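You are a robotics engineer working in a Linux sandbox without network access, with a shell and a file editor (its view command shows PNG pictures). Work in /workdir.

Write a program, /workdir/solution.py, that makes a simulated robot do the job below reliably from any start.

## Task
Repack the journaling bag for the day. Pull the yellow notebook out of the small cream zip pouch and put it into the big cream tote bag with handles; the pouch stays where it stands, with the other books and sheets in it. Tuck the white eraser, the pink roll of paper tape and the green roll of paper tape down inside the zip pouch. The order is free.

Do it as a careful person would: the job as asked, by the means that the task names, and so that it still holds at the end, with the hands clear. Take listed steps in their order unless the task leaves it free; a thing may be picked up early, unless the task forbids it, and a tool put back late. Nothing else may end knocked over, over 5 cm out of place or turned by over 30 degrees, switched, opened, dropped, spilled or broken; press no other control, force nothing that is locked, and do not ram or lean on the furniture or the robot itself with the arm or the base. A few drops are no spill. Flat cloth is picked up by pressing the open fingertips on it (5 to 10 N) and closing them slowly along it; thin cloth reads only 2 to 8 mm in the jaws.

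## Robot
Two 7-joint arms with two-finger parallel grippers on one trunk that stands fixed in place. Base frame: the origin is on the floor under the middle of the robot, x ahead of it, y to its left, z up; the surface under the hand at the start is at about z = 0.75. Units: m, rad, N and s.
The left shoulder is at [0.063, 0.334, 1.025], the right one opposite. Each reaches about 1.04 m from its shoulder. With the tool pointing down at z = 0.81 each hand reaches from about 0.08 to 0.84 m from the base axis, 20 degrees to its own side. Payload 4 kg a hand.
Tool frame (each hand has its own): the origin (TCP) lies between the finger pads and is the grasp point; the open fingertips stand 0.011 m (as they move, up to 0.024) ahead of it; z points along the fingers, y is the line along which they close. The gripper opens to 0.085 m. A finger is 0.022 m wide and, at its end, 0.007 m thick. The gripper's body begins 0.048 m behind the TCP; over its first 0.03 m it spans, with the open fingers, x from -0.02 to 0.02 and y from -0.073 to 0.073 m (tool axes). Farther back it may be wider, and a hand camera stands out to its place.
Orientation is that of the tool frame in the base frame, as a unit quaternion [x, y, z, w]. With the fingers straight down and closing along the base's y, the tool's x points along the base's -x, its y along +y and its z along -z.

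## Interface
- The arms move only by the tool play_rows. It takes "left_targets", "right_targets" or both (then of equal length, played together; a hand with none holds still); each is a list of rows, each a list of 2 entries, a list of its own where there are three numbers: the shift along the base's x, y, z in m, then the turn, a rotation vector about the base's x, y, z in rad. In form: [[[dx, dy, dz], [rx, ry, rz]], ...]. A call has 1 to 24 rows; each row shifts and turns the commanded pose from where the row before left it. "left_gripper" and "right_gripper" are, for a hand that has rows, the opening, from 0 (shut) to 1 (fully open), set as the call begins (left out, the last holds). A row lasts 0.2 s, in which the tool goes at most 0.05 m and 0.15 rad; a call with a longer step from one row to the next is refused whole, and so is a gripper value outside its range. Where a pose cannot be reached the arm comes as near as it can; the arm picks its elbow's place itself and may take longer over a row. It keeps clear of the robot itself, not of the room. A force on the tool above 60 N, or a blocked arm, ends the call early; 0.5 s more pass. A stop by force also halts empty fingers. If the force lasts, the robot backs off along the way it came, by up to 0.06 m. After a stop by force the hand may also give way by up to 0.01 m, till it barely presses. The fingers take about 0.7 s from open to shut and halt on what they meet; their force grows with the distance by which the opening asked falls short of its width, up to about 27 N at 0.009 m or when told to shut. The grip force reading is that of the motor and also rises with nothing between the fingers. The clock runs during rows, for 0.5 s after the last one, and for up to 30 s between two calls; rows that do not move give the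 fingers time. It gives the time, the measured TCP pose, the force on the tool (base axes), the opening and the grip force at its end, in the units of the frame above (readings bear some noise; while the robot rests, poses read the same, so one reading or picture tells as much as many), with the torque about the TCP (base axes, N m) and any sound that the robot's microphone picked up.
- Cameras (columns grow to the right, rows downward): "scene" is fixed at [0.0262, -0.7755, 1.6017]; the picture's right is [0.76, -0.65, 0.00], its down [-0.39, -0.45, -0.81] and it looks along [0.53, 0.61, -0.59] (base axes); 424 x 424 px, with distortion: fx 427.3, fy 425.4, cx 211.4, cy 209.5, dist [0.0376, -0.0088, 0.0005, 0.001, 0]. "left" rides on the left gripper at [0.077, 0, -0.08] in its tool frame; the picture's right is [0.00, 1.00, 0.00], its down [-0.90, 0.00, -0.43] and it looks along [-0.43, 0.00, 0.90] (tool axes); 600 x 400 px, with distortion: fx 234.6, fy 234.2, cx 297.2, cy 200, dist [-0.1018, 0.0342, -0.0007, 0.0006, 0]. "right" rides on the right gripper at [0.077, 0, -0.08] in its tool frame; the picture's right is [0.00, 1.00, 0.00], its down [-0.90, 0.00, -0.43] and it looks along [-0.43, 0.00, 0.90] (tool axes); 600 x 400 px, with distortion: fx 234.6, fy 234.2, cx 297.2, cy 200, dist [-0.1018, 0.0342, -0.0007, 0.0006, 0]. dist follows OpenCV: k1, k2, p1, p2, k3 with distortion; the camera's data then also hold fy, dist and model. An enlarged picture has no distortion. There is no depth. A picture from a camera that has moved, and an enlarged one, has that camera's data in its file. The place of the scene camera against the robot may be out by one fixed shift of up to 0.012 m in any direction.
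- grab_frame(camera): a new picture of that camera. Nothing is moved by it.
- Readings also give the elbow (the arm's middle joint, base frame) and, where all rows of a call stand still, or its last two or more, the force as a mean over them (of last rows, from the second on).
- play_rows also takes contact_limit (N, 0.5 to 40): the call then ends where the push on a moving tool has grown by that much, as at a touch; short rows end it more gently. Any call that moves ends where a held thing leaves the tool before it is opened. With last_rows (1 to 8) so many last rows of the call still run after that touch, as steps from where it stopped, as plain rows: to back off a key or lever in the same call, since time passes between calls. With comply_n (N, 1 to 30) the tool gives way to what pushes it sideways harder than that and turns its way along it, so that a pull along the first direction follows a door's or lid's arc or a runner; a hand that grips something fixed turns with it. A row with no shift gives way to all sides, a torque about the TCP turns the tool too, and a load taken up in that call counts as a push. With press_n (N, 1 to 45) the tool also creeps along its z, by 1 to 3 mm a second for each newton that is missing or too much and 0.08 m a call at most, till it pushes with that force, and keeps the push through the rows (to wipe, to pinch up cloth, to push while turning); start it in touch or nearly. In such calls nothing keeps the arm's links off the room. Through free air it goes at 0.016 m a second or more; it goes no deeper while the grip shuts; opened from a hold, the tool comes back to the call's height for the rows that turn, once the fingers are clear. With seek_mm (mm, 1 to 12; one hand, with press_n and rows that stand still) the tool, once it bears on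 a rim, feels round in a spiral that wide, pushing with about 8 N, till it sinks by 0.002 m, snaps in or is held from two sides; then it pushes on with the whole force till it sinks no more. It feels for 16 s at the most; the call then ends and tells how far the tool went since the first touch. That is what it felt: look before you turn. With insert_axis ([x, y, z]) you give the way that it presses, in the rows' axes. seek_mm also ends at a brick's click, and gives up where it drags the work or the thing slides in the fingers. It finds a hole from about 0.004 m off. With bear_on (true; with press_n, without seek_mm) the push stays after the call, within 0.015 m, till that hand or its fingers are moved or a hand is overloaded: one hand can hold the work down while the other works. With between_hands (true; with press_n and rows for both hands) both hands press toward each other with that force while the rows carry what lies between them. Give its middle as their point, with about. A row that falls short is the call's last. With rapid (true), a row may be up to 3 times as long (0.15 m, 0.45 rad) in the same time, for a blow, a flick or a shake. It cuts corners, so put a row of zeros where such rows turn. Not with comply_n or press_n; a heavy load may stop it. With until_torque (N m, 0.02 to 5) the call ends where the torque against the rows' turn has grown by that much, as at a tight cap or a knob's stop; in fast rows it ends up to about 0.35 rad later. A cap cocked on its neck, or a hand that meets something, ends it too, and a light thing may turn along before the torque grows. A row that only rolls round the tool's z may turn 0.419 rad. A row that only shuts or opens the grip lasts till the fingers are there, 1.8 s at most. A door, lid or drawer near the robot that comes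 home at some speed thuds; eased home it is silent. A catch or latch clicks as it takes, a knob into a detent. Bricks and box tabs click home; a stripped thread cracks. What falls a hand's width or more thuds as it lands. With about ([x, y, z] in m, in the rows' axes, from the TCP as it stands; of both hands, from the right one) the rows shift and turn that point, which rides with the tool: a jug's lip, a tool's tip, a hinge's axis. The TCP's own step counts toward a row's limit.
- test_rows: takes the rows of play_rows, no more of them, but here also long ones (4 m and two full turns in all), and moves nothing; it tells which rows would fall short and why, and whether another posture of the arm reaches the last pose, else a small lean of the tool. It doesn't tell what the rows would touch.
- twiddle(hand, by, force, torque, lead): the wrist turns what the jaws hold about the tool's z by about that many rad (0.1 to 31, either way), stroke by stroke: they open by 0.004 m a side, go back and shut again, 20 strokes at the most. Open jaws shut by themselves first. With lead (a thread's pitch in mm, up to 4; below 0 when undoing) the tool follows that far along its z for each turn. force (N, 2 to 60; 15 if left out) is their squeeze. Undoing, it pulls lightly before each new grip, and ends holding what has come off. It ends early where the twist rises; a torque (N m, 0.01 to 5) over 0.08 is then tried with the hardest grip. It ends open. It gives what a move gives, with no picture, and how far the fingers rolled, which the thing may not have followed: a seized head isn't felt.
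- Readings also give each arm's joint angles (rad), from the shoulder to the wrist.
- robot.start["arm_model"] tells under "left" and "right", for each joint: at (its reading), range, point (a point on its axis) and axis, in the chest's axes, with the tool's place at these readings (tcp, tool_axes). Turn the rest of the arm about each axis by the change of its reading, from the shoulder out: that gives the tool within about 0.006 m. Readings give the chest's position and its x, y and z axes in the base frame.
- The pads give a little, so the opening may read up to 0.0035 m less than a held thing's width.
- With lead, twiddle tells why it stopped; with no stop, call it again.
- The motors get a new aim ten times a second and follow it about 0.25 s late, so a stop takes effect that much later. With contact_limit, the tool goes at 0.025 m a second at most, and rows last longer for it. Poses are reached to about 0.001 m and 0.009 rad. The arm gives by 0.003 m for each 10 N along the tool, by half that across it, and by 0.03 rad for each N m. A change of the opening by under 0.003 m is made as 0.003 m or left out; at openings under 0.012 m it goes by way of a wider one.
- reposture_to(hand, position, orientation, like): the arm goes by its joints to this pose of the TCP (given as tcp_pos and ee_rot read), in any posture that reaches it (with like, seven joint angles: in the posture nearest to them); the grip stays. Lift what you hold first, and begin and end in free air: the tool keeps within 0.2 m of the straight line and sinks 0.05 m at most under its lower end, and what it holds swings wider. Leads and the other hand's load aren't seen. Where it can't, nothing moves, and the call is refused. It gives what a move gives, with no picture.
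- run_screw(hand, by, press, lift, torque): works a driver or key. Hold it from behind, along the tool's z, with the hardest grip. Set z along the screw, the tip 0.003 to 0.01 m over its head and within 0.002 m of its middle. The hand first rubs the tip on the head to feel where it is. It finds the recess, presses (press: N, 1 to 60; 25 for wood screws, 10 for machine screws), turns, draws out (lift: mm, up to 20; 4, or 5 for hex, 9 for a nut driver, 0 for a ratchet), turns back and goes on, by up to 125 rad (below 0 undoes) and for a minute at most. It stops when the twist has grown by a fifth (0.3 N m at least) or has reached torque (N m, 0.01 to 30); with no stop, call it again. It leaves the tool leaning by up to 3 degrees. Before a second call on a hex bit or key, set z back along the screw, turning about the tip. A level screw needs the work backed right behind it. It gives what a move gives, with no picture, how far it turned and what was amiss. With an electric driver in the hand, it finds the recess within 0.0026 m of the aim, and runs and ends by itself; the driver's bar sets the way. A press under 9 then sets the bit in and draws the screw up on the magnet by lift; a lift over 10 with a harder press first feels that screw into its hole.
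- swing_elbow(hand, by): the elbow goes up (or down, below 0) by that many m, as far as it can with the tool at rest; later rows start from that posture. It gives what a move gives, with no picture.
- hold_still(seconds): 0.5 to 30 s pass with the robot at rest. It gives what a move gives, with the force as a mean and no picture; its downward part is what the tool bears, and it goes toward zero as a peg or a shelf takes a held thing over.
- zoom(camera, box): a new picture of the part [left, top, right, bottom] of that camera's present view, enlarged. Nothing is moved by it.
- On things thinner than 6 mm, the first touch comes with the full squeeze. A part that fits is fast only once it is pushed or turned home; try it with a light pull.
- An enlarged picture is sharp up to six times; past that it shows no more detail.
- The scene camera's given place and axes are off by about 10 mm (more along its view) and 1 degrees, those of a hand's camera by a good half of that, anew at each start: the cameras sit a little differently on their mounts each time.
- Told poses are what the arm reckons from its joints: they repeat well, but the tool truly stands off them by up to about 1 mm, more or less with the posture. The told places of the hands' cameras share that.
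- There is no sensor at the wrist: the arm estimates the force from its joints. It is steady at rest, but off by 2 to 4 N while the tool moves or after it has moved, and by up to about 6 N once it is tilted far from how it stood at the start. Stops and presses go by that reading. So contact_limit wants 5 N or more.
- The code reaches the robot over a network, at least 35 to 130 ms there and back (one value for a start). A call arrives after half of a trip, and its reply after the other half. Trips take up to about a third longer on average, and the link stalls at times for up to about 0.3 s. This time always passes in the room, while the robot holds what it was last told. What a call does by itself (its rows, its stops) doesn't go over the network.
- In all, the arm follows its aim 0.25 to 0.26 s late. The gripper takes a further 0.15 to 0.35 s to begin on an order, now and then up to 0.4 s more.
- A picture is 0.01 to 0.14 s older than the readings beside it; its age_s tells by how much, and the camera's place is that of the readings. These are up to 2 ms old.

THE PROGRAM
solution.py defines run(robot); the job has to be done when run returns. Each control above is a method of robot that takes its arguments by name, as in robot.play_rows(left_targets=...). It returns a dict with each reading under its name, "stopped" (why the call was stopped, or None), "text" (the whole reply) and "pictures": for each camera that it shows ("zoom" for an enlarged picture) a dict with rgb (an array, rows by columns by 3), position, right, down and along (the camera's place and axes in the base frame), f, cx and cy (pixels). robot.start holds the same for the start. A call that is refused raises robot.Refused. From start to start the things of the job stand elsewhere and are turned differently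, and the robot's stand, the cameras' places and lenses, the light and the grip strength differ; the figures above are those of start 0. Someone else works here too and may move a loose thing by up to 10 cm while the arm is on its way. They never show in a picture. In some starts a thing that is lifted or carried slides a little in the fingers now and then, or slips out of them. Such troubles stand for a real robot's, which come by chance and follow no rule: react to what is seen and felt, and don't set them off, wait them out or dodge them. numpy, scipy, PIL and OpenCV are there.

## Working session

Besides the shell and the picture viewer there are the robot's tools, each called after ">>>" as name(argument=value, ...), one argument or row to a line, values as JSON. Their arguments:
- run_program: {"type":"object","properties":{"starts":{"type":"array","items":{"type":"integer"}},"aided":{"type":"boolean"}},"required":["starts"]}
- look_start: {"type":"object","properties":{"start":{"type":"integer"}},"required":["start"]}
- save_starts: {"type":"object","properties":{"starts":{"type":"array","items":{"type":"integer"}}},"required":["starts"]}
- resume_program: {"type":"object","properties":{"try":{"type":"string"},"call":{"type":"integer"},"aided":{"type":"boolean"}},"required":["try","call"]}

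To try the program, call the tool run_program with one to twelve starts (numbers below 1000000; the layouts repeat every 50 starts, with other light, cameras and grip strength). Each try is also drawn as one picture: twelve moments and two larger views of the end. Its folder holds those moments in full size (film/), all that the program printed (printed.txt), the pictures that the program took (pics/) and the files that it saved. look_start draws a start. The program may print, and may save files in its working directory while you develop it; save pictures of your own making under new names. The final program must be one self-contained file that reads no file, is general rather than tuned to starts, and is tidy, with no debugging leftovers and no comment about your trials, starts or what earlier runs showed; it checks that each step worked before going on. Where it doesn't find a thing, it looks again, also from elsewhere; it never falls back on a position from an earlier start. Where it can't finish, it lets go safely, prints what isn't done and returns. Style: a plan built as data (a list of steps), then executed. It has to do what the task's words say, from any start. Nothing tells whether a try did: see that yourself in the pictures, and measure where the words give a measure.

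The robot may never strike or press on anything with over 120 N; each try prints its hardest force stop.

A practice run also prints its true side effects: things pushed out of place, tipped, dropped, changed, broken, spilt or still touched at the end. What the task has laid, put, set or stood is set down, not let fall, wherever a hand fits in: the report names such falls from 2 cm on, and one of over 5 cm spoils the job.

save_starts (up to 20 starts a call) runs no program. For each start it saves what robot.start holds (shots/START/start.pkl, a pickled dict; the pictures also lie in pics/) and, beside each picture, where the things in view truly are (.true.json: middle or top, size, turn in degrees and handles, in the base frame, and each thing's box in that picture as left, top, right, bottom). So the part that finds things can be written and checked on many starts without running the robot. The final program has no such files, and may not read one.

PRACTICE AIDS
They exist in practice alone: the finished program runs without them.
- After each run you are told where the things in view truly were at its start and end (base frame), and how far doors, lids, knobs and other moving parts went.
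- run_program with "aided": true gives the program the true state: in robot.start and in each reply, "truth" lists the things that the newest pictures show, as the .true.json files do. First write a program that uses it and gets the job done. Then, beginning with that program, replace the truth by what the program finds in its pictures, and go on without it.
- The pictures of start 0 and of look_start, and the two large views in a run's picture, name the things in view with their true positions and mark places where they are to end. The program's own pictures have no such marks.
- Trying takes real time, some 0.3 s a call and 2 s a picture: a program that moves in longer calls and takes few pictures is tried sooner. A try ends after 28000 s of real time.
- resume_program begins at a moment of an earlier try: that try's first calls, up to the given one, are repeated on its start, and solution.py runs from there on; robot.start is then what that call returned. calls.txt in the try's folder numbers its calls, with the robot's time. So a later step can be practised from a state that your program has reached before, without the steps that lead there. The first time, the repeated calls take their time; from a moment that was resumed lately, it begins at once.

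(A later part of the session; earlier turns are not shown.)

```bash
cd /workdir/dev; sed -n 1,400p job.py
```

```text
# ---------------------------------------------------------------- grasps

PICK_PITCH = rad(50)
SLOT_SHIFTS = {PINK_ROLL: -0.022, GREEN_ROLL: 0.022, ERASER: 0.0}
# The notebook is turned askew so that it can stand on its neighbours, and then gripped again further down.
NOTEBOOK_SKEW, REGRIP = rad(9), 0.019
# The notebook's way into the tote: its lower edge across the gap, that edge's height over the desk, and its least lean.
INTO_TOTE = [(-0.012, 0.215, 28), (-0.007, 0.12, 25), (-0.003, 0.09, 23), (0.001, 0.03, 20), (0, 0.008, 20)]
# A fallen notebook is slid to a spot beside the robot's stand, where a hand can get under the desk's edge.
BESIDE_STAND, OVERHANG = np.array([0.25, -0.62, DESK]), 0.038


@dataclass(eq=False)
class Grasp:
    """A way to take a thing. Its lead, in the tool frame, is the edge that goes first into the bag.

    A small thing goes into the pouch from one side (1 or -1), at a shift along it and a tilt in degrees.
    With side 0 it is only laid down flat in a better place. A shallow grasp holds the notebook by a narrow strip.
    """
    model: Model
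    item: Thing
    arm: Arm
    pose: Pose
    width: float
    lead: np.ndarray
    side: int = 0
    shift: float = 0.0
    tilt: float = 0.0
    cost: float = 0.0
    shallow: bool = False

    def leading(self, place, turn=0.0):
        """The grasp's pose, turned about the vertical, with its lead at a place."""
        return Pose.putting(self.lead, place, self.pose.heading + turn, self.pose.pitch, self.pose.roll)

    def made_at(self, pose):
        """The same thing, where it is, gripped with the hand at another pose."""
        return replace(self, pose=pose, lead=pose.local(self.pose.point(self.lead)))

    def is_seated(self, shot, pose):
        """Whether a shot with the hand at a pose shows the far edge of the small thing where the fingers took it."""
        grid = Grid(self.pose.point(self.lead) + UP * self.item.size[2], self.pose.heading, 0.016, 0.012, 0.0005)
        grid.points = pose.point(self.pose.local(grid.points.reshape(-1, 3))).reshape(grid.points.shape)
        colours = np.log(np.median(shot.flatten(grid)[0], axis=1) + 12)
        return np.linalg.norm(ndimage.gaussian_filter1d(colours, 2, axis=0, order=1)[8:-8], axis=1).max() > 0.018


def side_grasps(model, arm, item, pitch):
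    """Grasps on the sides of a small thing. The slanted ones leave its far part free."""
    if item.is_round:
        ways = [(heading, *item.size[:2]) for heading in rad(np.arange(0, 360, 15))]
    else:
        quarters = (1, 3) if item.is_on_edge else range(4)
        ways = [(item.yaw + quarter * np.pi / 2, *np.roll(item.size[:2], quarter)) for quarter in quarters]
    for heading, length, width in ways:
        inset = 0 if item.is_round else min(0.015, 0.28 * length)
        back = (0.0126 + inset) * np.sin(pitch) / np.sin(PICK_PITCH)
        height = TIP_AHEAD * np.cos(pitch) + TIP_HALF_WIDTH * np.sin(pitch)
        pose = Pose(raised_to(item.top - toward(heading) * back, item.floor + height), heading, pitch)
        lead = pose.local(raised_to(item.top + toward(heading) * length / 2, item.floor))
        yield Grasp(model, item, arm, pose, width, lead, cost=0.8 * (width > length))


def tips_height(pose):
    return min(pose.point([x, 0, TIP_AHEAD])[2] for x in (-TIP_HALF_WIDTH, TIP_HALF_WIDTH))


def in_gap(grasp, gap, tilt, depth):
    """The pose that holds an item on edge, tilted back by some degrees, in the middle of the gap and so deep in it."""
    heading = gap.yaw + grasp.side * np.pi / 2
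    across = (depth * np.tan(rad(tilt)) - grasp.model.size[2] * np.cos(rad(tilt))) / 2
    return Pose.putting(grasp.lead, gap.top + toward(heading) * across - UP * depth, heading, PICK_PITCH + rad(tilt - 90))


def way_into_gap(grasp, gap):
    """Poses that drive the item's lower edge between the books like a wedge, and then stand it upright there."""
    wedged = in_gap(grasp, gap, grasp.tilt, grasp.model.size[2] * np.sin(rad(grasp.tilt)) + 0.002)
    way = [wedged.moved(UP * (BOOK_TOPS + 0.004 - wedged.point(grasp.lead)[2])), wedged]
    for tilt, wanted in ((22, 0.011), (13, 0.011), (4, 0.022)):
        free = tips_height(in_gap(grasp, gap, tilt, 0)) - BOOK_TOPS
        if free > 0.008:
            way.append(in_gap(grasp, gap, tilt, min(wanted, free)))
    return way


def book_grasp(arm, book, pitch, shallow):
    """A pinch on the notebook's top. In its gap only a strip of it is free, and the fingertips rest on its neighbours."""
    along = toward(wrap(book.yaw, np.pi))
    depth = NOTEBOOK.level - BOOK_TOPS + REGRIP * (not shallow)
    corner = book.top - UP * depth - along * (0.011 - 0.006 * min(1, pitch / rad(20)))
    pose = Pose.putting([-TIP_HALF_WIDTH, 0, TIP_AHEAD], corner, bearing(along), pitch)
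    foot = pose.local(raised_to(book.top, book.floor))
    return Grasp(NOTEBOOK, book, arm, pose, book.size[1], foot, cost=(pitch / rad(20)) ** 2, shallow=shallow)


def leaning(lead, place, heading, lean, slant):
    """The pose that holds the notebook leaning sideways with its lead at a place, the fingers at a slant in its plane."""
    rot = Rotation.from_euler('ZXY', [heading, lean, slant]) * FINGERS_DOWN
    return Pose.of(place - rot.apply(lead), rot)


def edge_grasp(arm, book, edge):
    """A pinch on the overhanging notebook, tipped up on its far edge, and the pose that hooks a finger under it before."""
    heading, tilt, slant = book.yaw % np.pi, rad(15), rad(-25)
    inward = toward(heading - np.pi / 2)
    far_edge = raised_to(book.top + inward * book.size[1] / 2, DESK)
    reach = far_edge[0] - edge + 0.011
    under = leaning([0, -HALF_OPEN / 2, TIP_AHEAD], far_edge - inward * reach - UP * 0.007, heading, tilt - np.pi / 2, slant)
    lead = np.array([reach * np.sin(slant), 0, TIP_AHEAD + reach * np.cos(slant)])
    pose = leaning(lead, far_edge + UP * book.size[2] / 2, heading, tilt - np.pi / 2, slant)
    return Grasp(NOTEBOOK, book, arm, pose, book.size[2], lead), under


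def into_tote(planner):
    """The level direction in which one crosses the tote from its front to the planner."""
    return toward(wrap(planner.yaw - np.pi / 2, np.pi))


def way_into_tote(grasp, planner, offset=0.0):
    """Poses that slide the held notebook down in front of the tote's books, and its last lean. None if out of reach."""
    arm, inward = grasp.arm, into_tote(planner)
    heading = bearing(inward) - arm.side * np.pi / 2
    slant = (grasp.pose.rot * FINGERS_DOWN.inv()).as_euler('ZXY')[2]
    way = []
    for across, height, least in INTO_TOTE:
        place = raised_to(planner.top + inward * (across + offset - 0.054) - toward(heading) * 0.008, DESK + height)
        for lean in rad(np.arange(least, 50)):
            pose = leaning(grasp.lead, place, heading, arm.side * lean, slant)
            if arm.stretch(pose) < FARTHEST_WRIST:
                break
        else:
            return None
        way.append(pose)
    return way, lean


# ---------------------------------------------------------------- the job

class Job:
    def __init__(self, robot):
        self.robot = robot
        readings = dict(robot.start)
        self.arms = [Arm(robot, hand, readings) for hand in ('left', 'right')]
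        self.places = {}
        self.clues = {}
        self.lookalikes = {FALLEN_NOTEBOOK: []}
        self.clutter = None
        self.held = None
        self.stowed = False
        self.edge = None
        self.tried = []
        self.detour_cost = 0.0

    # Moving about

    @property
    def bags(self):
        if POUCH not in self.places or PLANNER not in self.places:
            return []
        pouch, planner = self.places[POUCH], self.places[PLANNER]
        tote = Thing(raised_to(planner.top - into_tote(planner) * 0.045, DESK + 0.21), planner.yaw, np.array([0.28, 0.27, 0.21]))
        return [replace(pouch, top=pouch.top + UP * 0.005), tote]

    def loose(self, but=None):
        return [self.places[model] for model in SLOT_SHIFTS if model in self.places and model is not but]

    def route(self, start, goal):
        """Up, across and down to the goal, as low as clears the bags."""
        arm = self.arm
        spheres = np.vstack([HAND, [*self.held.lead, 0.02]]) if self.held else HAND
        for height in (0.93, 0.97, 1.01, 1.05, 1.1):
            way = [arm.eased(pose.at_height(max(height, pose.pos[2]))) for pose in (start, goal)]
            if min(clearance(pose, self.bags, spheres) for pose in arm.between(way, 0.04, 0.2)) > 0.035:
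                break
        return way + [goal]

    def travel(self, goal, **options):
        near = self.arm.pose.is_near(goal, 0.045, 0.6)
        self.arm.go([goal] if near else self.route(self.arm.pose, goal), **options)

    def park(self):
        arm = self.arm
        arm.follow([arm.eased(arm.pose.at_height(max(arm.pose.pos[2], 1.12)))])
        arm.unwind(arm.rest)

    def use(self, arm):
        if arm is not self.arm:
            self.park()
            self.arm = arm

    # Holding

    def hold(self, grasp):
        self.held = grasp.made_at(self.arm.pose)
        self.check_hold()

    @property
    def holding(self):
        arm = self.arm
        return self.held is not None and arm.asked + 0.0015 < arm.opening and abs(arm.opening - self.held.width) < 0.005

    def check_hold(self):
        if not self.holding:
            raise Trouble('the fingers do not hold it')

    def release(self, room):
        self.held = None
        self.arm.grip(self.arm.opening + room)

    # Looking

    def survey_shots(self, arm):
        y = arm.side * 0.32
        arm.unwind(Pose(np.array([0.45, y, 1.12]), arm.side * np.pi / 2))
        shots = [arm.look()]
        for pose in (Pose(np.array([0.5, y, 1.2]), 0, rad(28)), Pose(np.array([0.66, 0.8 * y, 1.17]), -0.2 * arm.side, rad(48))):
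            arm.follow([pose])
            shots.append(arm.look())
        arm.follow([arm.rest])
        return shots

    def fits(self, model, shots):
        fits = [fit for shot in shots for fit in scan(shot, model, shot.place + [0.1, 0, 0], 1.2)]
        return sorted(fits, key=lambda fit: -fit.score)

    def survey(self):
        """Notes the best fit of each model. The other fits are other things that look like it."""
        shots = []
        for arm in self.arms:
            own = [Shot(self.robot.start['pictures'][arm.hand], arm.mount), *self.survey_shots(arm)]
            calibrate(own)
            shots += own
        for model in (POUCH, PLANNER, *SLOT_SHIFTS):
            fits = self.fits(model, shots)
            self.lookalikes[model] = [fit for fit in fits if fits[0].distance(fit.top) > 0.12]
            if fits:
                self.places[model] = fits[0]
            elif model not in SLOT_SHIFTS:
                raise Trouble(f'the {model.name} is not in sight')
        self.clutter = Clutter(shots, self.loose())

    def is_plausible(self, model, fit):
        if not apart(fit, self.lookalikes[model] + self.loose(model)):
            return False
        if model not in SLOT_SHIFTS:
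            return True
        over_pouch = self.places[POUCH].distance(fit.top) == 0
        under = Grid(fit.top, fit.yaw, *fit.size[:2], 0.004).points
        return over_pouch == fit.is_raised and not (fit.is_on_edge and self.clutter.share(under) > 0.7)

    def spot(self, model, shot, near):
        """Notes where the shot shows a thing, if it does so near a place."""
        models = model.ways_to_lie() if model in SLOT_SHIFTS else [model]
        thing = locate(shot, models, near, lambda fit: self.is_plausible(model, fit))
        if thing:
            self.places[model] = thing
        return thing

    def look_around(self, model, near):
        """Looks for a loose thing from one side and from above, as glare may hide it in either view."""
        for aside in (0.15, 0.0):
            with suppress(Trouble):
                self.travel(self.arm.view(near, 0.33, aside))
            thing = self.spot(model, self.arm.look(), near)
            if thing:
                return thing
        return None

    def lose(self, model, clue):
        self.places.pop(model, None)
        self.clues[model] = raised_to(clue, DESK)

    def likely_spots(self, model):
        """Where a lost thing was last, and then what a new look over the whole desk suggests."""
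        if model in self.clues:
            yield self.clues[model]
        self.park()
        shots = [shot for arm in self.arms for shot in self.survey_shots(arm)]
        yield from [fit.top for fit in self.fits(model, shots) if self.is_plausible(model, fit)][:2]
        yield from Clutter(shots, self.loose()).news(self.clutter)[:3]
        yield raised_to(self.places[POUCH].top, DESK)

    def search(self, model):
        for spot in self.likely_spots(model):
            self.use(min(self.arms, key=lambda arm: np.linalg.norm(spot - arm.shoulder) - 0.2 * (arm is self.arm)))
            if self.look_around(model, spot):
                return
        raise Lost(f'the {model.name} is nowhere to be seen')

    def look_into_tote(self):
        """A close shot of the tote, taken again if the tote has moved, and from further off if it does not show."""
        extra = 0.0
        for attempt in range(4):
            before = self.places[PLANNER]
            self.travel(self.arm.view(before.top - [0.07 + extra, 0, 0], 0.32 + extra), step=0.03, turn=0.12)
            shot = self.arm.look()
            planner = self.spot(PLANNER, shot, before.top)
            if planner and planner.shift_from(before) < 0.025 and (not extra or attempt == 3):
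                return shot
            extra = 0.0 if planner else 0.1
        raise Trouble('the tote is not where it was')

    def look_into_pouch(self, rise):
        """A shot from above the pouch, by which its place is brought up to date."""
        self.travel(self.arm.view(self.places[POUCH].top, rise), step=0.03, turn=0.12)
        shot = self.arm.look()
        self.spot(POUCH, shot, self.places[POUCH].top)
        return shot

    # The notebook

    def choose_book_grasp(self, arms, book):
        options = []
        for arm, pitch in product(arms, rad(np.arange(0, 40, 5))):
            grasp = book_grasp(arm, book, pitch, not book.is_raised)
            way = way_into_tote(book_grasp(arm, book, pitch, False), self.places[PLANNER])
            foot = raised_to(book.top, BOOK_TOPS + 0.012)
            if way and max(arm.stretch(grasp.leading(foot, turn)) for turn in (0, NOTEBOOK_SKEW)) < FARTHEST_WRIST:
                options.append(replace(grasp, cost=grasp.cost + ((way[1] - rad(20)) / rad(7)) ** 2))
        if not options:
            raise Trouble('no arm reaches both the notebook and the tote')
        return min(options, key=lambda grasp: grasp.cost)

    def notebook_in_pouch(self, rises):
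        """The notebook as it stands on its neighbours or in its gap. None if no look from these heights shows it."""
        shot, pouch = self.look_into_pouch(0.27), self.places[POUCH]
        book = locate(shot, [NOTEBOOK_ON_BOOKS], pouch.top, lambda fit: pouch.distance(raised_to(fit.top, DESK)) == 0)
        for rise in rises:
            book = book or refine(self.look_into_pouch(rise), NOTEBOOK, self.places[POUCH], 0.0005)
        return book

    def check_tote(self):
        """Brings the tote's place up to date, and notes whether the notebook stands in it."""
        shot, planner = self.look_into_tote(), self.places[PLANNER]
        fits = scan(shot, NOTEBOOK, planner.top - into_tote(planner) * 0.06, 0.24)
        self.stowed = any(-0.11 < (thing.top - planner.top) @ into_tote(planner) < -0.03 for thing in fits)

    def notebook_is_in_pouch(self):
        pouch = self.places[POUCH]
        self.use(self.choose_book_grasp(self.arms, NOTEBOOK.at(pouch.top, pouch.yaw)).arm)
        self.check_tote()
        self.places[NOTEBOOK] = self.notebook_in_pouch((0.2, 0.23, 0.17))
        return self.places[NOTEBOOK] is not None

    def pinch_notebook(self):
        arm, book = self.arm, self.places[NOTEBOOK]
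        grasp = self.choose_book_grasp([arm], book)
        level_with_top = grasp.pose.moved(UP * (book.top[2] - tips_height(grasp.pose)))
        arm.go([level_with_top.moved(UP * 0.055), level_with_top.moved(UP * 0.03)], opening=0.022 if grasp.shallow else 0.032)
        if refine(arm.look(), NOTEBOOK_ON_BOOKS if book.is_raised else NOTEBOOK, book, 0.0005) is None:
            raise Trouble('it is no longer under the fingers')
        arm.go([level_with_top.moved(UP * 0.0075)], step=0.01)
        arm.settle(level_with_top.moved(UP * 0.0075))
        if arm.lower(grasp.pose, 0.001, 0.002, step=0.002) > 0.002:
            raise Trouble('the fingers did not get down beside it')
        arm.grip(grasp.width - 0.0035 if grasp.shallow else 0)
        self.hold(grasp)

    def deepen_grip(self):
        if self.held.shallow:
            self.lift_notebook()
            self.stand_notebook()
            self.regrip_notebook()

    def lift_notebook(self):
        """Raises the notebook nearly out of its gap, drawing it back from under the end of the zip."""
        arm, grasp, pouch = self.arm, self.held, self.places[POUCH]
        foot = grasp.pose.point(grasp.lead)
        foot_back = foot - pouch.along * np.clip((foot - pouch.top) @ pouch.along + 0.004, -0.01, 0.011)
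        arm.go([grasp.leading(0.2 * foot + 0.8 * foot_back + UP * 0.008)], step=0.004)
        arm.go([grasp.leading(raised_to(foot_back, z)) for z in (DESK + 0.04, BOOK_TOPS - 0.015)], step=0.02)
        self.check_hold()

    def stand_notebook(self):
        """Turns the notebook askew just over its neighbours, and stands it on them."""
        arm, grasp = self.arm, self.held
        sunk = grasp.leading(arm.pose.point(grasp.lead))
        upright = grasp.leading(raised_to(sunk.point(grasp.lead), BOOK_TOPS - 0.001))
        askew = grasp.leading(upright.point(grasp.lead), NOTEBOOK_SKEW)
        for rise in (0.003, 0.006, 0.01):
            clear = upright.moved(UP * rise)
            arm.follow([clear, clear, askew.moved(UP * rise), askew.moved(UP * 0.001)], step=0.012, turn=0.06)
            self.check_hold()
            height = arm.lower(askew, 0.006, 0.004, step=0.002)
            self.check_hold()
            if height > -0.004:
                return
            arm.go([upright.moved(-UP * 0.005), sunk], step=0.01)
        raise Trouble('it does not come to stand on its neighbours')

    def regrip_notebook(self):
        """Eases the grip just so far that the fingers slide down the covers while they still steady the notebook."""
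        arm, grasp = self.arm, self.held
        foot = raised_to(arm.pose.point(grasp.lead), BOOK_TOPS - 0.001)
        standing = grasp.leading(foot, wrap(arm.pose.heading - grasp.pose.heading))
        self.held = None
        for play in (0.0013, 0.0045):
            arm.grip(grasp.width + play)
            if arm.lower(standing.moved(-UP * REGRIP), step=0.005) < 0.003:
```

```bash
cd /workdir/dev; sed -n 400,780p job.py
```

```text
            if arm.lower(standing.moved(-UP * REGRIP), step=0.005) < 0.003:
                break
        arm.grip(0)
        self.hold(replace(grasp, pose=standing, shallow=False))

    def lift_off_pouch(self):
        arm = self.arm
        arm.go([arm.eased(arm.pose.moved(UP * (BOOK_TOPS + 0.035 - arm.pose.point(self.held.lead)[2])))], step=0.012)
        self.check_hold()
        arm.follow([arm.eased(arm.pose.moved(UP * 0.075 - toward(arm.pose.heading) * 0.03))], step=0.025)
        self.check_hold()

    def stow_notebook(self):
        arm = self.arm
        for offset in (0, -0.01, 0.006):
            way, _ = way_into_tote(self.held, self.places[PLANNER], offset) or (None, None)
            if way is None:
                continue
            arm.go(way[:1], step=0.025, turn=0.1)
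            self.check_hold()
            arm.go(way[1:2], step=0.015)
            arm.follow(way[2:], step=0.005, contact_limit=10)
            self.check_hold()
            if arm.pose.point(self.held.lead)[2] < DESK + 0.032:
                break
        else:
            raise Trouble('it meets something on its way down')
        self.release(0.01)
        back = arm.pose.moved(arm.pose.rot.apply([0, 0, -0.045]))
        arm.follow([back], step=0.008)
        arm.go([back.moved([-0.06, 0, 0.14])], step=0.025)
        arm.grip(FULL_OPENING)

    def confirm_stowed(self):
        self.check_tote()
        if not self.stowed:
            raise Trouble('it does not show in the tote')

    def confirm_gap(self):
        if self.notebook_in_pouch([0.2]):
            raise Trouble('the notebook is still there')

    # A notebook that has fallen on the desk is too wide for the fingers, and is taken by its faces over the desk's edge.

    def notebook_is_astray(self):
        if not self.stowed:
            self.use(self.arms[1])
            self.check_tote()
        return not self.stowed

    def see_fallen_notebook(self):
        self.lose(FALLEN_NOTEBOOK, self.places.get(FALLEN_NOTEBOOK, self.places[POUCH]).top)
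        self.search(FALLEN_NOTEBOOK)
        return self.places[FALLEN_NOTEBOOK]

    def slide_options(self, book, ways):
        """The cost, arm and poses of each way to slide the notebook through a list of places, squaring it on the last leg."""
        outline = Grid(np.zeros(3), np.pi / 2, *book.size[:2] + 0.01, 0.008).points.reshape(-1, 3)
        for arm, way, turn in product(self.arms, ways, (np.pi / 2, -np.pi / 2)):
            poses = [Pose(raised_to(place, book.top[2] + OPEN_TIP_AHEAD), book.yaw + turn) for place in (book.top, *way)]
            poses[-1].heading -= wrap(poses[-1].heading, np.pi)
            path = arm.between(poses, 0.04, 0.3)
            if all(pose.pitch == 0 and arm.is_easy(pose) for pose in path):
                swept = np.array([pose.point(outline) for pose in path])
                brushed = self.clutter.share(swept) + sum((thing.distance(swept) == 0).mean() for thing in self.bags + self.loose())
                crowding = max(0, 0.02 - min(clearance(pose, self.bags) for pose in path))
                yield len(path) * (0.1 + 15 * brushed) + 100 * crowding + 0.5 * (arm is not self.arm), arm, poses

    def slide_notebook(self, book, ways):
        """Draws the notebook along under both open fingertips, by the least obstructed of some ways."""
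        for _, arm, poses in sorted(self.slide_options(book, ways), key=lambda option: option[0])[:10]:
            self.use(arm)
            if arm.can_follow(self.route(arm.pose, poses[0]) + poses[1:]):
                self.travel(poses[0].moved(UP * 0.06), opening=FULL_OPENING)
                height = max(0, arm.lower(poses[0], step=0.005, limit=7))
                if height > 0.015:
                    raise Lost('the fallen notebook does not lie flat on the desk')
                arm.follow([pose.moved(UP * (height - 0.0055)) for pose in poses], step=0.01, turn=0.06)
                self.places[FALLEN_NOTEBOOK] = replace(book, top=arm.pose.pos)
                arm.follow([arm.pose.moved(UP * 0.04)], step=0.01)
                return
        raise Lost('no arm can slide the fallen notebook')

    def slide_over_edge(self):
        """Slides the notebook to the desk's front strip, along it, and at last partly over the edge, looking after each leg."""
        self.use(self.arms[1])
        self.travel(self.arm.view(BESIDE_STAND, 0.3))
        self.edge = desk_edge(self.arm.look())
        goal = np.array([self.edge + FALLEN_NOTEBOOK.size[1] / 2 - OVERHANG, *BESIDE_STAND[1:]])
        for _ in range(6):
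            book = self.see_fallen_notebook()
            off, squared = book.top - goal, abs(wrap(book.yaw - np.pi / 2, np.pi)) < rad(6)
            if abs(off[0]) < 0.006 and abs(off[1]) < 0.04 and squared:
                return
            if np.linalg.norm(off) < 0.1:
                ways = [[goal]]
            elif off[0] < 0.2:
                ways = [[[x, min(book.top[1], -0.42)], goal + [0.04, 0, 0]] for x in (0.35, 0.38)]
            else:
                sidesteps = Grid(book.top, 0, 0.16, 0.32, 0.04).points.reshape(-1, 3)
                ways = [[spot, [0.44, spot[1]], [0.38, spot[1]]] for spot in sidesteps]
            self.slide_notebook(book, ways)
        raise Trouble('it does not come to lie over the edge')

    def pinch_at_edge(self):
        """Takes the overhanging notebook by its faces, and brings it up to hang over the desk."""
        self.use(self.arms[1])
        arm = self.arm
        grasp, under = edge_grasp(arm, self.places[FALLEN_NOTEBOOK], self.edge)
        above = Pose(under.pos + [0.16, 0, 0.24], np.pi / 2, rad(25), rad(-20))
        self.park()
        round_the_edge = map(under.moved, ([0.08, 0, 0.18], [-0.045, 0, 0.08], [-0.045, 0, 0]))
        arm.go([above, *round_the_edge], step=0.025, turn=0.1, opening=HALF_OPEN)
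        arm.go([under], step=0.004, contact_limit=8)
        arm.go([under.moved(UP * 0.015), grasp.pose], step=0.004)
        arm.grip(0)
        self.hold(grasp)
        for pose in (grasp.pose.moved([0.08, 0, 0.04]), above, above.moved([0.2, 0.2, 0.08])):
            arm.go([pose], step=0.015, turn=0.08)
            self.check_hold()

    # The small things

    def gap(self, shift):
        gap = self.places.get(MEMO, self.places[POUCH])
        return replace(gap, top=raised_to(gap.top + gap.along * shift, BOOK_TOPS))

    def awkwardness(self, grasp):
        """How cramped a grasp is for the arm and among the things on the desk. Infinite if it cannot be made."""
        arm, pose = grasp.arm, grasp.pose
        pouch, tote = self.bags
        on_books = pose.pos[2] > BOOK_TOPS
        room = min(clearance(pose.moved(UP * rise), [tote] if on_books else [pouch, tote]) for rise in (0, 0.05))
        stretch, twist = arm.stretch(pose), abs(arm.twist(pose))
        if room < 0 or not NEAREST_WRIST < stretch < FARTHEST_WRIST - 0.003 or twist > 2.7:
            return np.inf
        if on_books:
            return 6 * abs(toward(pose.heading) @ pouch.along) + pose.pitch
        behind = np.linspace(-0.03 - 0.1 * np.sin(pose.pitch), 0.025, 14)
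        under = np.stack(np.meshgrid(behind, np.linspace(-0.06, 0.06, 13)), -1)
        ground = pose.pos + under @ [toward(pose.heading), toward(pose.heading + np.pi / 2)]
        crowding = 15 * max(0, 0.05 - room) + 100 * max(0, 0.012 - min(room, clearance(pose, self.loose(grasp.model))))
        strain = 5 * max(0, 0.4 - stretch, stretch - 0.68) + 0.3 * max(0, twist - 1.6)
        return 2 * self.clutter.share(ground) + crowding + strain

    def grasp_options(self, model):
        item = self.places[model]
        for arm, pitch in product(self.arms, (PICK_PITCH, PICK_PITCH / 2, 0)):
            for grasp in side_grasps(model, arm, item, pitch):
                repeats = sum(other.arm is arm and other.pose.is_near(grasp.pose, 0.02, 0.4) for other in self.tried)
                cost = self.awkwardness(grasp) + 0.4 * (arm is not self.arm) + 0.7 * repeats
                if cost == np.inf:
                    continue
                yield replace(grasp, cost=cost + grasp.cost / 4 + self.detour_cost + 0.2 * abs(arm.twist(grasp.pose)))
                if pitch == PICK_PITCH and not item.is_on_edge and not item.is_raised:
                    yield from self.tuck_options(replace(grasp, cost=cost + grasp.cost))

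    def tuck_options(self, grasp):
        arm, best = grasp.arm, SLOT_SHIFTS[grasp.model]
        for side, shift, tilt in product((1, -1), np.arange(best, grasp.width / 2 - 0.056, -0.011), (45, 40, 35, 30)):
            option = replace(grasp, side=side, shift=shift, tilt=tilt)
            goals = [in_gap(option, self.gap(shift), tilt, 0).moved(UP * 0.01), in_gap(option, self.gap(shift), 0, 0)]
            stretch = max(map(arm.stretch, goals))
            if stretch < FARTHEST_WRIST:
                turn = abs(arm.twist(grasp.pose) - arm.twist(goals[0]))
                strain = 0.2 * turn + 5 * max(0, stretch - 0.68)
                yield replace(option, cost=grasp.cost + strain + 10 * (best - shift) + 0.005 * (45 - tilt) ** 2)

    def choose_grasp(self, model):
        for grasp in sorted(self.grasp_options(model), key=lambda grasp: grasp.cost)[:30]:
            self.use(grasp.arm)
            way = self.route(self.arm.pose, grasp.pose)
            if grasp.side:
                into = way_into_gap(grasp, self.gap(grasp.shift))
                way += self.route(grasp.pose, into[0]) + into[-1:]
            if self.arm.can_follow(way):
                self.tried.append(grasp)
                return grasp
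        raise Trouble('no arm can take it')

    def approach(self, model):
        """Brings the open fingers over a small thing, following it if it has been moved. Returns the grasp."""
        for _ in range(5):
            if model not in self.places:
                self.search(model)
            grasp, arm = self.choose_grasp(model), self.arm
            hover = arm.eased(grasp.pose.moved(UP * 0.06))
            self.travel(hover, opening=min(grasp.width + 0.024, FULL_OPENING))
            item = self.spot(model, arm.look(), grasp.item.top) or self.look_around(model, grasp.item.top)
            if item is None:
                self.lose(model, grasp.item.top)
            elif item.shift_from(grasp.item) < 0.014:
                if not arm.pose.is_near(hover):
                    self.travel(hover)
                ways = side_grasps(model, arm, item, grasp.pose.pitch)
                nearest = min(ways, key=lambda other: abs(wrap(other.pose.heading - grasp.pose.heading)))
                return replace(grasp, item=nearest.item, pose=nearest.pose, lead=nearest.lead)
        raise Trouble('it does not stay in its place')

    def take(self, model):
        grasp = self.approach(model)
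        arm = self.arm
        arm.go([grasp.pose.moved(UP * 0.04), grasp.pose.moved(UP * 0.02)], step=0.02)
        if arm.lower(grasp.pose, slack=0.004, step=0.005, limit=7) > 0.004:
            raise Trouble('the fingers did not get down beside it')
        arm.grip(grasp.width - 0.012)
        self.hold(grasp)

    def set_down(self):
        """Lays the held small thing on a free spot that both arms reach. One that was on edge is tipped over there."""
        arm, grasp = self.arm, self.held
        model, item, pitch = grasp.model, grasp.item, grasp.pose.pitch
        if item.is_on_edge:
            pitch += rad(55 if pitch < rad(10) else -55)
        level = Pose(np.zeros(3), 0, pitch)
        middle = np.array([0.45, 0, DESK - min(tips_height(level), level.point(grasp.lead)[2])])

        def cost(pose):
            crowding = max(0, 0.15 - min(thing.distance(pose.pos) for thing in self.bags + self.loose(model)))
            return self.awkwardness(replace(grasp, pose=pose)) + 10 * crowding + 2 * np.linalg.norm(pose.pos - middle)

        spots = Grid(middle, 0, 0.24, 0.36, 0.03).points.reshape(-1, 3)
        pose = min((Pose(spot, bearing(spot - arm.shoulder), pitch) for spot in spots), key=cost)
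        self.travel(pose.moved(UP * 0.025), step=0.03, turn=0.12)
        self.check_hold()
        arm.lower(pose, slack=0.015, step=0.004, limit=6)
        self.release(0.02)
        self.places[model] = model.at(pose.point(grasp.pose.local(item.top)), item.yaw + pose.heading - grasp.pose.heading)
        arm.go([pose.moved(UP * 0.06)], step=0.02)

    def pick(self, model):
        for self.detour_cost in (2, 5, 20):
            self.take(model)
            if self.held.side:
                return
            self.set_down()
        raise Trouble('no arm can take it to the pouch')

    def look_at_gap(self):
        """Finds the gap between the books, with the thing to be tucked in the hand."""
        arm, earlier = self.arm, self.places[POUCH]
        for rise, aside in ((0.17, 0.015), (0.22, 0.02), (0.16, 0.005)):
            pouch = self.places[POUCH]
            heading = pouch.yaw + self.held.side * np.pi / 2
            pose = Pose.putting(CAMERA, pouch.top + UP * rise + toward(heading) * aside, heading)
            self.travel(arm.eased(pose, pose.local(pouch.top)), step=0.03, turn=0.12)
            self.check_hold()
            shot = arm.look()
            if not self.held.is_seated(shot, arm.pose):
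                raise Trouble('it has slid in the fingers')
            gap = gap_in(shot, pouch)
            if gap:
                self.places[MEMO] = gap
                return self.gap(self.held.shift)
            self.spot(POUCH, shot, pouch.top)
        if self.places[POUCH] is earlier:
            raise Lost('the pouch no longer stands open')
        raise Trouble('the gap between the books does not show')

    def tuck(self, model):
        """Works the held thing into the gap, sawing a little if it sticks, and leaves it standing there."""
        arm, grasp = self.arm, self.held
        gap = self.look_at_gap()
        over, wedged, *upright = way_into_gap(grasp, gap)
        arm.go([arm.eased(over.moved(UP * 0.03), grasp.lead), over], step=0.02, turn=0.1)
        arm.settle(over)
        unloaded = arm.read('wrist_force')[2]
        for stroke in (0, 0.004, -0.004):
            arm.follow([wedged.moved(gap.along * stroke)], step=0.003, contact_limit=7)
            self.check_hold()
            if arm.pose.point(grasp.lead)[2] > BOOK_TOPS - 0.002 or arm.read('wrist_force')[2] > unloaded + 6:
                raise Trouble('it does not go in between the books')
            if arm.pose.pos[2] < wedged.pos[2] + 0.002:
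                break
        else:
            raise Trouble('it sticks between the books')
        arm.follow(upright, step=0.003, turn=0.06, contact_limit=7)
        if arm.pose.point(grasp.lead)[2] > BOOK_TOPS - 0.0065 or arm.pose.pitch > PICK_PITCH - rad(70):
            raise Trouble('it does not stand upright between the books')
        self.release(0.008)
        self.lose(model, gap.top)
        arm.follow([arm.pose.moved(UP * 0.05)], step=0.015)

    def press_down(self, model):
        """Presses the shut fingertips down to the books' tops, so that nothing is left standing out of the gap."""
        arm = self.arm
        spot = raised_to(self.clues[model], BOOK_TOPS + 0.003)
        down = Pose.putting([TIP_HALF_WIDTH, 0, TIP_AHEAD], spot, arm.pose.heading, arm.pose.pitch)
        arm.go([down.moved(UP * 0.05)], step=0.015)
        arm.grip(0)
        height = arm.lower(down, step=0.005)
        arm.go([down.moved(UP * 0.06)], step=0.02)
        arm.grip(FULL_OPENING)
        if height > 0.015:
            raise Trouble('it stands out of the pouch')

    def confirm_tucked(self, model):
        if self.spot(model, self.look_into_pouch(0.24), self.places[POUCH].top):
            raise Trouble('it has not gone down between the books')

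    # When a step fails

    def let_go(self):
        """Lowers what is held until it rests on something, and opens the fingers."""
        arm = self.arm
        drop = arm.pose.point(self.held.lead)[2] - DESK
        arm.follow([arm.pose.moved(-UP * drop)], step=0.005, contact_limit=5)
        self.release(0.01)

    def recover(self):
        arm, grasp = self.arm, self.held
        if grasp and grasp.model in SLOT_SHIFTS:
            if self.holding:
                with suppress(Trouble, self.robot.Refused):
                    arm.go([arm.eased(arm.pose.moved(UP * 0.03))], step=0.008)
                    self.set_down()
            if self.held:
                self.lose(grasp.model, arm.pose.pos)
        if self.holding:
            self.let_go()
        elif arm.opening > arm.asked + 0.0015:
            self.release(0.01)
        self.held = None
        arm.follow([arm.eased(arm.pose.moved(UP * 0.05))], step=0.012)
        self.park()
        arm.grip(FULL_OPENING)


# ---------------------------------------------------------------- the plan

@dataclass
class Step:
    """Actions that are run in turn, and again if one fails.

    A step with a test of whether it is due is passed over when it is not. Without an essential step the rest cannot be done.
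    """
    aim: str
    actions: list
    things: tuple = ()
    due: Callable = None
    essential: bool = False


PLAN = [
    Step('find the bags', [Job.survey], essential=True),
    Step('take the yellow notebook out of the pouch for the tote',
         [Job.pinch_notebook, Job.deepen_grip, Job.lift_off_pouch, Job.stow_notebook, Job.confirm_stowed],
         due=Job.notebook_is_in_pouch),
    Step('see that there is room in the pouch', [Job.confirm_gap], essential=True),
    *[Step(f'tuck the {model.name} into the pouch', [Job.pick, Job.tuck, Job.press_down, Job.confirm_tucked], (model,))
      for model in SLOT_SHIFTS],
    Step('get the yellow notebook into the tote if it has fallen',
         [Job.slide_over_edge, Job.pinch_at_edge, Job.stow_notebook, Job.confirm_stowed],
         due=Job.notebook_is_astray),
    Step('bring the hands clear', [Job.park]),
]


def carry_out(job, step):
    for _ in range(6):
        try:
            if step.due is None or step.due(job):
                for action in step.actions:
                    action(job, *step.things)
            return True
        except (Trouble, job.robot.Refused) as trouble:
            print(f'{step.aim}: {trouble}')
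            with suppress(Trouble, job.robot.Refused):
                job.recover()
            if isinstance(trouble, Lost):
                break
    return False


def run(robot):
    job = Job(robot)
    blocked = False
    for step in PLAN:
        if blocked or not carry_out(job, step):
            print(f'NOT DONE: {step.aim}')
            blocked = blocked or step.essential
```

```bash
cd /workdir/dev; cat dbg.py; cat build.sh; cat d402.py; head -30 ed1.py; ls /workdir; ls /workdir/tries | tail -20
```

```text
# ================= development logging (not part of the final program)
import pickle, sys, time as _time
np.set_printoptions(precision=1, suppress=True, linewidth=200)
_S = dict(saved=[], stack=[], log=open('log.txt', 'w'), truth={}, job=None, ref=None)
def L(*a):
    j = _S['job']
    print('%6.1f' % j.arm.readings['time'], *a, file=_S['log'], flush=True)
_NAMES = {'pink roll': 'washi tape roll', 'green roll': 'washi tape roll', 'eraser': 'eraser', 'pouch': 'canvas zip pouch', 'yellow notebook': 'yellow notebook', 'tote': 'canvas tote bag'}
def _true(arm, model, near):
    c = [t for t in arm.readings.get('truth') or [] if t['name'] == _NAMES[model.name]]
    return min(c, key=lambda t: np.linalg.norm(np.subtract(t['centre'], near))) if c else None
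_look = Arm.look
def look(self):
    shot = _look(self)
    j = _S['job']; tag = _S['stack'][-1] if _S['stack'] else ''
    p = self.readings['pictures'][self.hand]
    _S['saved'].append(dict({k: v for k, v in p.items() if k != 'rgb'}, jpg=cv2.imencode('.jpg', p['rgb'], [1, 97])[1], tag=tag, hand=self.hand, truth=self.readings.get('truth'), pos=self.read('tcp_pos'), quat=self.read('ee_rot'),
                            opening=self.opening, mount=self.mount, time=self.readings['time'], held=j.held and dict(name=j.held.model.name, pose=(j.held.pose.pos, j.held.pose.heading, j.held.pose.pitch, j.held.pose.roll), lead=j.held.lead, width=j.held.width)))
    msg = ''
    if j.held:
        t = _true(self, j.held.model, self.pose.pos)
        if t:
            loc = self.pose.local(np.array(t['centre']))
            if _S['ref'] is None or _S['ref'][0] is not j.held.pose: _S['ref'] = (j.held.pose, loc)
            msg = 'inhand %s tilt %s yaw %s' % ((loc - _S['ref'][1]) * 1e3, t.get('tilt'), t.get('yaw'))
    L('  look', len(_S['saved']) - 1, tag, self.hand, 'w %.1f' % (self.opening * 1e3), msg)
    return shot
Arm.look = look
_call = Arm.call
def call(self, control, **a):
    r = _call(self, control, **a)
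    if r.get('stopped') and 'changed by as much' not in str(r['stopped']): L('  STOPPED', str(r['stopped'])[:80], self.pose.pos * 1e3)
    for line in r['text'].split('\n'):
        if 'out of reach' in line or 'sound' in line.lower() or 'heard' in line: L('  TEXT', line[:200])
    return r
Arm.call = call
_spot = Job.spot
def spot(self, model, shot, near):
    th = _spot(self, model, shot, near)
    t = _true(self.arm, model, near if th is None else th.top)
    L('  spot', model.name, None if th is None else 'at %s %s%s score %.2f moved %s' % (th.top[:2] * 1e3, 'EDGE' * bool(th.is_on_edge and model in SLOT_SHIFTS), 'RAISED' * bool(th.is_raised), th.score, (th.top - near)[:2] * 1e3), '' if t is None else ('true %s' % t['centre'] if th is None else 'err %s' % ((th.top - t['centre'])[:2] * 1e3)))
    return th
Job.spot = spot
_gap_in = gap_in
def gap_in(shot, pouch):
    s = _gap_in(shot, pouch)
    L('  gap', s and 'centre %.1f width %.1f yaw %.1f' % ((s.top - pouch.top) @ pouch.across * 1e3, s.size[1] * 1e3, np.degrees(s.yaw)))
    return s
def _wrap(name):
    f = getattr(Job, name)
    def g(self, *a, **k):
        _S['job'] = self; _S['stack'].append(name)
        if name in _LOUD: L(name, *[x.name for x in a if isinstance(x, Model)])
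        try:
            r = f(self, *a, **k)
            if isinstance(r, Grasp): L('  grasp', r.arm.hand, 'head %.0f pitch %.0f side %d width %.0f tilt %d shift %.0f cost %.2f' % (np.degrees(r.pose.heading), np.degrees(r.pose.pitch), r.side, r.width * 1e3, r.tilt, r.shift * 1e3, r.cost))
            if name == 'hold' and self.arm.readings.get('truth'):
                t = _true(self.arm, self.held.model, self.arm.pose.pos)
                if t: _S['ref'] = (self.held.pose, self.arm.pose.local(np.array(t['centre'])))
            if name == 'hold': L('  hold w %.1f dz %.1f' % (self.arm.opening * 1e3, (self.arm.pose.pos - a[0].pose.pos)[2] * 1e3))
            return r
        except Exception as e:
            if not hasattr(e, 'logged'): L('  TROUBLE in', name, repr(e)[:300], 'w %.1f' % (self.arm.opening * 1e3), self.arm.pose.pos * 1e3, np.array(self.arm.read('joint angles'))); e.logged = 1
            raise
        finally:
            _S['stack'].pop()
    setattr(Job, name, g)
    return f, g
_QUIET = {'slide_options', 'checked', 'pressed', 'release', 'gap', 'tuck_options', 'spot', 'fits', 'is_plausible', 'likely_spots', 'lose', 'look_closely', 'find_notebook', 'route', 'travel', 'loose', 'slot', 'awkwardness', 'grasp_options', 'inserted', 'sight', 'note', 'use', 'check_hold'}
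_LOUD = {n for n, f in vars(Job).items() if callable(f) and not n.startswith('_')} - _QUIET - {'hold', 'choose_grasp', 'choose_book_grasp', 'look_into_tote', 'look_into_pouch', 'survey_shots', 'pick'}
_map = dict(_wrap(n) for n, f in list(vars(Job).items()) if callable(f) and not n.startswith('_') and n not in _QUIET)
for _step in PLAN: _step.actions = [_map.get(f, f) for f in _step.actions]; _step.due = _map.get(_step.due)
_desk_edge = desk_edge
def desk_edge(shot):
    e = _desk_edge(shot); L('  desk edge %.1f' % (e * 1e3)); return e
_lower = Arm.lower
def lower(self, *a, **k):
    h = _lower(self, *a, **k); L('  lower %.1f' % (h * 1e3), self.read('wrist_force')); return h
Arm.lower = lower
_unwind = Arm.unwind
def unwind(self, goal):
    _unwind(self, goal); L('  unwind', self.hand, self.pose.is_near(goal), np.array(self.read('joint angles')))
Arm.unwind = unwind
_run = run
def run(robot):
    try:
        _run(robot)
    finally:
        L('end')
        pickle.dump(_S['saved'], open('saved.pkl', 'wb'))
cd /workdir/dev; cat head.py arm.py cam.py find.py job.py > lib.py; cat lib.py dbg.py > ../solution.py; python -m py_compile ../solution.py
import sys, json, glob, numpy as np, cv2
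from PIL import Image
import lib
from lib import *
def load(path):
    j=json.load(open(path.replace('.png','.json')))
    j['rgb']=np.array(Image.open(path).convert('RGB'))
    return j
run=sys.argv[1]
for f in sorted(glob.glob(run+'/pics/*.png'))[:9]:
    if 'scene' in f: continue
    p=load(f)
    s=Shot(p,np.zeros(6))
    m=replace(PINK_ROLL,tint=None)
    for fit in scan(s,m,s.place+[0.1,0,0],1.2):
        grid = Grid(fit.top, 0, 0.044, 0.044, 0.001)
        radii = np.linalg.norm(grid.points - fit.top, axis=-1)
        on_tape = abs(radii - 0.0185) < 0.0015
        col=np.median(s.flatten(grid)[0][on_tape], axis=0)
        tint = -np.diff(np.log(col + 8))
        print(f[-14:],fit.top.round(3),round(float(fit.score),2),col.round(),tint.round(3),tint_of(s,fit))
import re
s = open('job.py').read()
def sub(a, b, count=1):
    global s
    assert s.count(a) >= 1, a
    s = s.replace(a, b, count)
def between(a, b, new):
    global s
    i = s.index(a); j = s.index(b, i)
    s = s[:i] + new + s[j:]

sub("""(0.001, 0.03, 20), (0, 0.008, 20)]
""", """(0.001, 0.03, 20), (0, 0.008, 20)]
# A fallen notebook is slid to a spot beside the robot's stand, where a hand can get under the desk's edge.
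BESIDE_STAND, OVERHANG = np.array([0.25, -0.62, DESK]), 0.028
""")
between('def way_to_tilt(', 'def into_tote(', '''def edge_grasp(arm, book):
    """A pinch on the overhanging edge of the fallen notebook. The lower finger tips it up as the grip shuts."""
    inward = toward(wrap(book.yaw - np.pi / 2, np.pi))
    far_edge = book.top + inward * book.size[1] / 2 - UP * book.size[2] / 2
    lead = np.array([0, 0, TIP_AHEAD + book.size[1] - 0.028])
    return Grasp(NOTEBOOK, book, arm, Pose.putting(lead, far_edge, bearing(inward) + np.pi / 2, 0, rad(-75)), book.size[2], lead)


''')
sub("""        self.tried = []
""", """        self.stowed = False
        self.tried = []
""")
sub("""        if model in (POUCH, PLANNER):
__pycache__
dev
pics
runs
shots
solution.py
start0
vls: cannot access '/workdir/tries': No such file or directory
```

```bash
cd /workdir; ls runs | tail -30; ls runs/064_start402 runs/064_start403; cd dev; python d402.py ../runs/064_start402; cat ../runs/064_start403/printed.txt; cat t40.py t41.py
```

```text
062_start337
062_start340
062_start341
062_start342
062_start345
062_start348
062_start349
062_start353
062_start361
062_start362
063_start316
064_start400
064_start402
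064_start403
064_start405
064_start406
064_start409
064_start410
064_start414
064_start418
064_start421
064_start427
064_start430
065_start409
066_start409
067_start409
068_start409
069_start409
070_start409
071_start409
runs/064_start402:
calls.txt
film
film.png
pics
printed.txt
solution.py

runs/064_start403:
calls.txt
film
film.png
pics
printed.txt
solution.py
s/000_left.png [0.467 0.172 0.765] 0.85 [241. 253. 243.] [-0.047  0.037] green
s/000_left.png [0.797 0.116 0.765] 0.72 [253. 241. 239.] [0.045 0.009] pink
/000_right.png [0.468 0.179 0.765] 0.81 [197. 222. 208.] [-0.114  0.063] green
s/004_left.png [0.469 0.166 0.765] 0.82 [255. 255. 253.] [-0.     0.009] green
s/004_left.png [0.799 0.11  0.765] 0.78 [255. 254. 252.] [0.005 0.006] green
s/008_left.png [0.792 0.11  0.765] 0.86 [254. 248. 246.] [0.025 0.006] green
s/011_left.png [0.788 0.113 0.765] 0.91 [255. 253. 252.] [0.007 0.004] green
s/011_left.png [0.46  0.167 0.765] 0.82 [255. 255. 254.] [-0.001  0.004] green
/017_right.png [0.465 0.174 0.765] 0.73 [197. 214. 201.] [-0.082  0.062] green
/021_right.png [0.469 0.168 0.765] 0.86 [195. 217. 202.] [-0.103  0.067] green
/021_right.png [0.791 0.112 0.765] 0.82 [226. 194. 195.] [ 0.146 -0.006] pink
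/024_right.png [0.791 0.114 0.765] 0.85 [231. 199. 201.] [ 0.144 -0.007] pink
/024_right.png [ 1.165 -0.472  0.765] 0.76 [224. 210. 165.] [0.061 0.234] yellow
take the yellow notebook out of the pouch for the tote: the right arm was stopped: stopped in row 3 (right hand): the held thing left the tool; the commanded pose is now the measured one
tuck the pink roll into the pouch: it does not go in between the books
tuck the pink roll into the pouch: it does not go in between the books
tuck the pink roll into the pouch: it does not go in between the books
tuck the pink roll into the pouch: it does not go in between the books
tuck the pink roll into the pouch: it sticks between the books
tuck the pink roll into the pouch: it does not go in between the books
NOT DONE: tuck the pink roll into the pouch
tuck the green roll into the pouch: it does not go in between the books
tuck the green roll into the pouch: it does not go in between the books
tuck the green roll into the pouch: it does not go in between the books
tuck the green roll into the pouch: it does not go in between the books
tuck the green roll into the pouch: it does not go in between the books
tuck the green roll into the pouch: it does not go in between the books
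NOT DONE: tuck the green roll into the pouch
tuck the eraser into the pouch: it does not go in between the books
tuck the eraser into the pouch: it does not go in between the books
tuck the eraser into the pouch: the right arm was stopped: stopped in row 4 (right hand): the held thing left the tool; the commanded pose is now the measured one
tuck the eraser into the pouch: it does not go in between the books
tuck the eraser into the pouch: it does not go in between the books
tuck the eraser into the pouch: it does not go in between the books
NOT DONE: tuck the eraser into the pouch
import sys, json, glob, numpy as np, pickle, re
from PIL import Image
from multiprocessing import Pool
import cv2; cv2.setNumThreads(1)
from lib import *
def load(path):
    j=json.load(open(path.replace('.png','.json')))
    j['rgb']=np.array(Image.open(path).convert('RGB'))
    return j
def one(a):
    start, files = a
    out=[]
    for f in files:
        s=Shot(load(f),np.zeros(6))
        for fit in scan(s,replace(PINK_ROLL,tint=None),s.place+[0.1,0,0],1.2):
            grid = Grid(fit.top, 0, 0.044, 0.044, 0.001)
            radii = np.linalg.norm(grid.points - fit.top, axis=-1)
            col=np.median(s.flatten(grid)[0][abs(radii - 0.0185) < 0.0015], axis=0)
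            wood=np.median(s.rgb[:250].reshape(-1,3),axis=0)
            out.append((start,f,fit.top,float(fit.score),col,wood))
    return out
jobs={}
for d in sorted(glob.glob('/workdir/runs/0*_start*')):
    st=int(d.split('start')[1])
    fs=[f for f in sorted(glob.glob(d+'/pics/*.png')) if 'scene' not in f and 'zoom' not in f][:8]
    if len(fs)==8 and fs[0].endswith('000_left.png') and int(d.split('/')[-1][:3])>=29: jobs[st]=fs
print(len(jobs))
with Pool(4) as p: res=sum(p.map(one,list(jobs.items())),[])
pickle.dump(res,open('tints.pkl','wb'))
import pickle, json, numpy as np, collections, cv2, glob
res=pickle.load(open('tints.pkl','rb'))
def rolls(st):
    out=[]
    for f in glob.glob(f'/workdir/shots/{st%50}/pics/*.true.json'):
        for t in json.load(open(f))['things']:
            if t['name']=='washi tape roll' and not any(np.linalg.norm(np.subtract(t['centre'],o))<0.01 for o in out): out.append(np.array(t['centre']))
    return out
by=collections.defaultdict(list)
for r in res: by[r[0]].append(r)
img=np.full((800,1600,3),255,np.uint8)
others=[]
for st,rs in by.items():
    R=rolls(st)
    groups=[[r for r in rs if np.linalg.norm((r[2]-p)[:2])<0.03] for p in R]
    tint=lambda r:-np.diff(np.log(r[4]+8))
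    groups.sort(key=lambda g:-np.mean([tint(r)[0] for r in g]) if g else 0)
    rest=[r for r in rs if all(np.linalg.norm((r[2]-p)[:2])>=0.03 for p in R)]
    others+=[(st,r[2][:2].round(2).tolist(),round(r[3],2),r[4].round().tolist()) for r in rest]
    if len(R)!=2: print('rolls',st,len(R))
    for g,c in zip(groups+[rest],[(200,0,255),(0,160,0),(0,140,200)] if len(R)==2 else [(0,0,0)]*4):
        for r in g:
            t=tint(r)
            cv2.circle(img,(int(400+t[0]*900),int(600-t[1]*900)),3 if r[4].max()<250 else 5,c,-1 if r[4].max()<250 else 1)
            w=-np.diff(np.log(r[5]+8)); u=t-0.5*(w-[0.33,0.2])
            cv2.circle(img,(int(1200+u[0]*900),int(600-u[1]*900)),3,c,-1 if r[4].max()<250 else 1)
for x0 in (400,1200):
  for k in range(-4,5): cv2.line(img,(x0+k*90,0),(x0+k*90,800),(200,200,200) if k else (0,0,0),1)
for k in range(-2,7): cv2.line(img,(0,600-k*90),(1600,600-k*90),(200,200,200) if k else (0,0,0),1)
cv2.imwrite('/workdir/v/a.png',img)
cl=collections.Counter((round(o[1][0]/0.04)*0.04,round(o[1][1]/0.04)*0.04) for o in others)
print(len(others),[(np.round(k,2).tolist(),v) for k,v in cl.most_common(30)])
print([o for o in others if o[1][0]<1.05][:60])
print(collections.Counter((r[0],r[1].split('_')[-1][:-4]) for r in res if r[4].max()>=250))
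```

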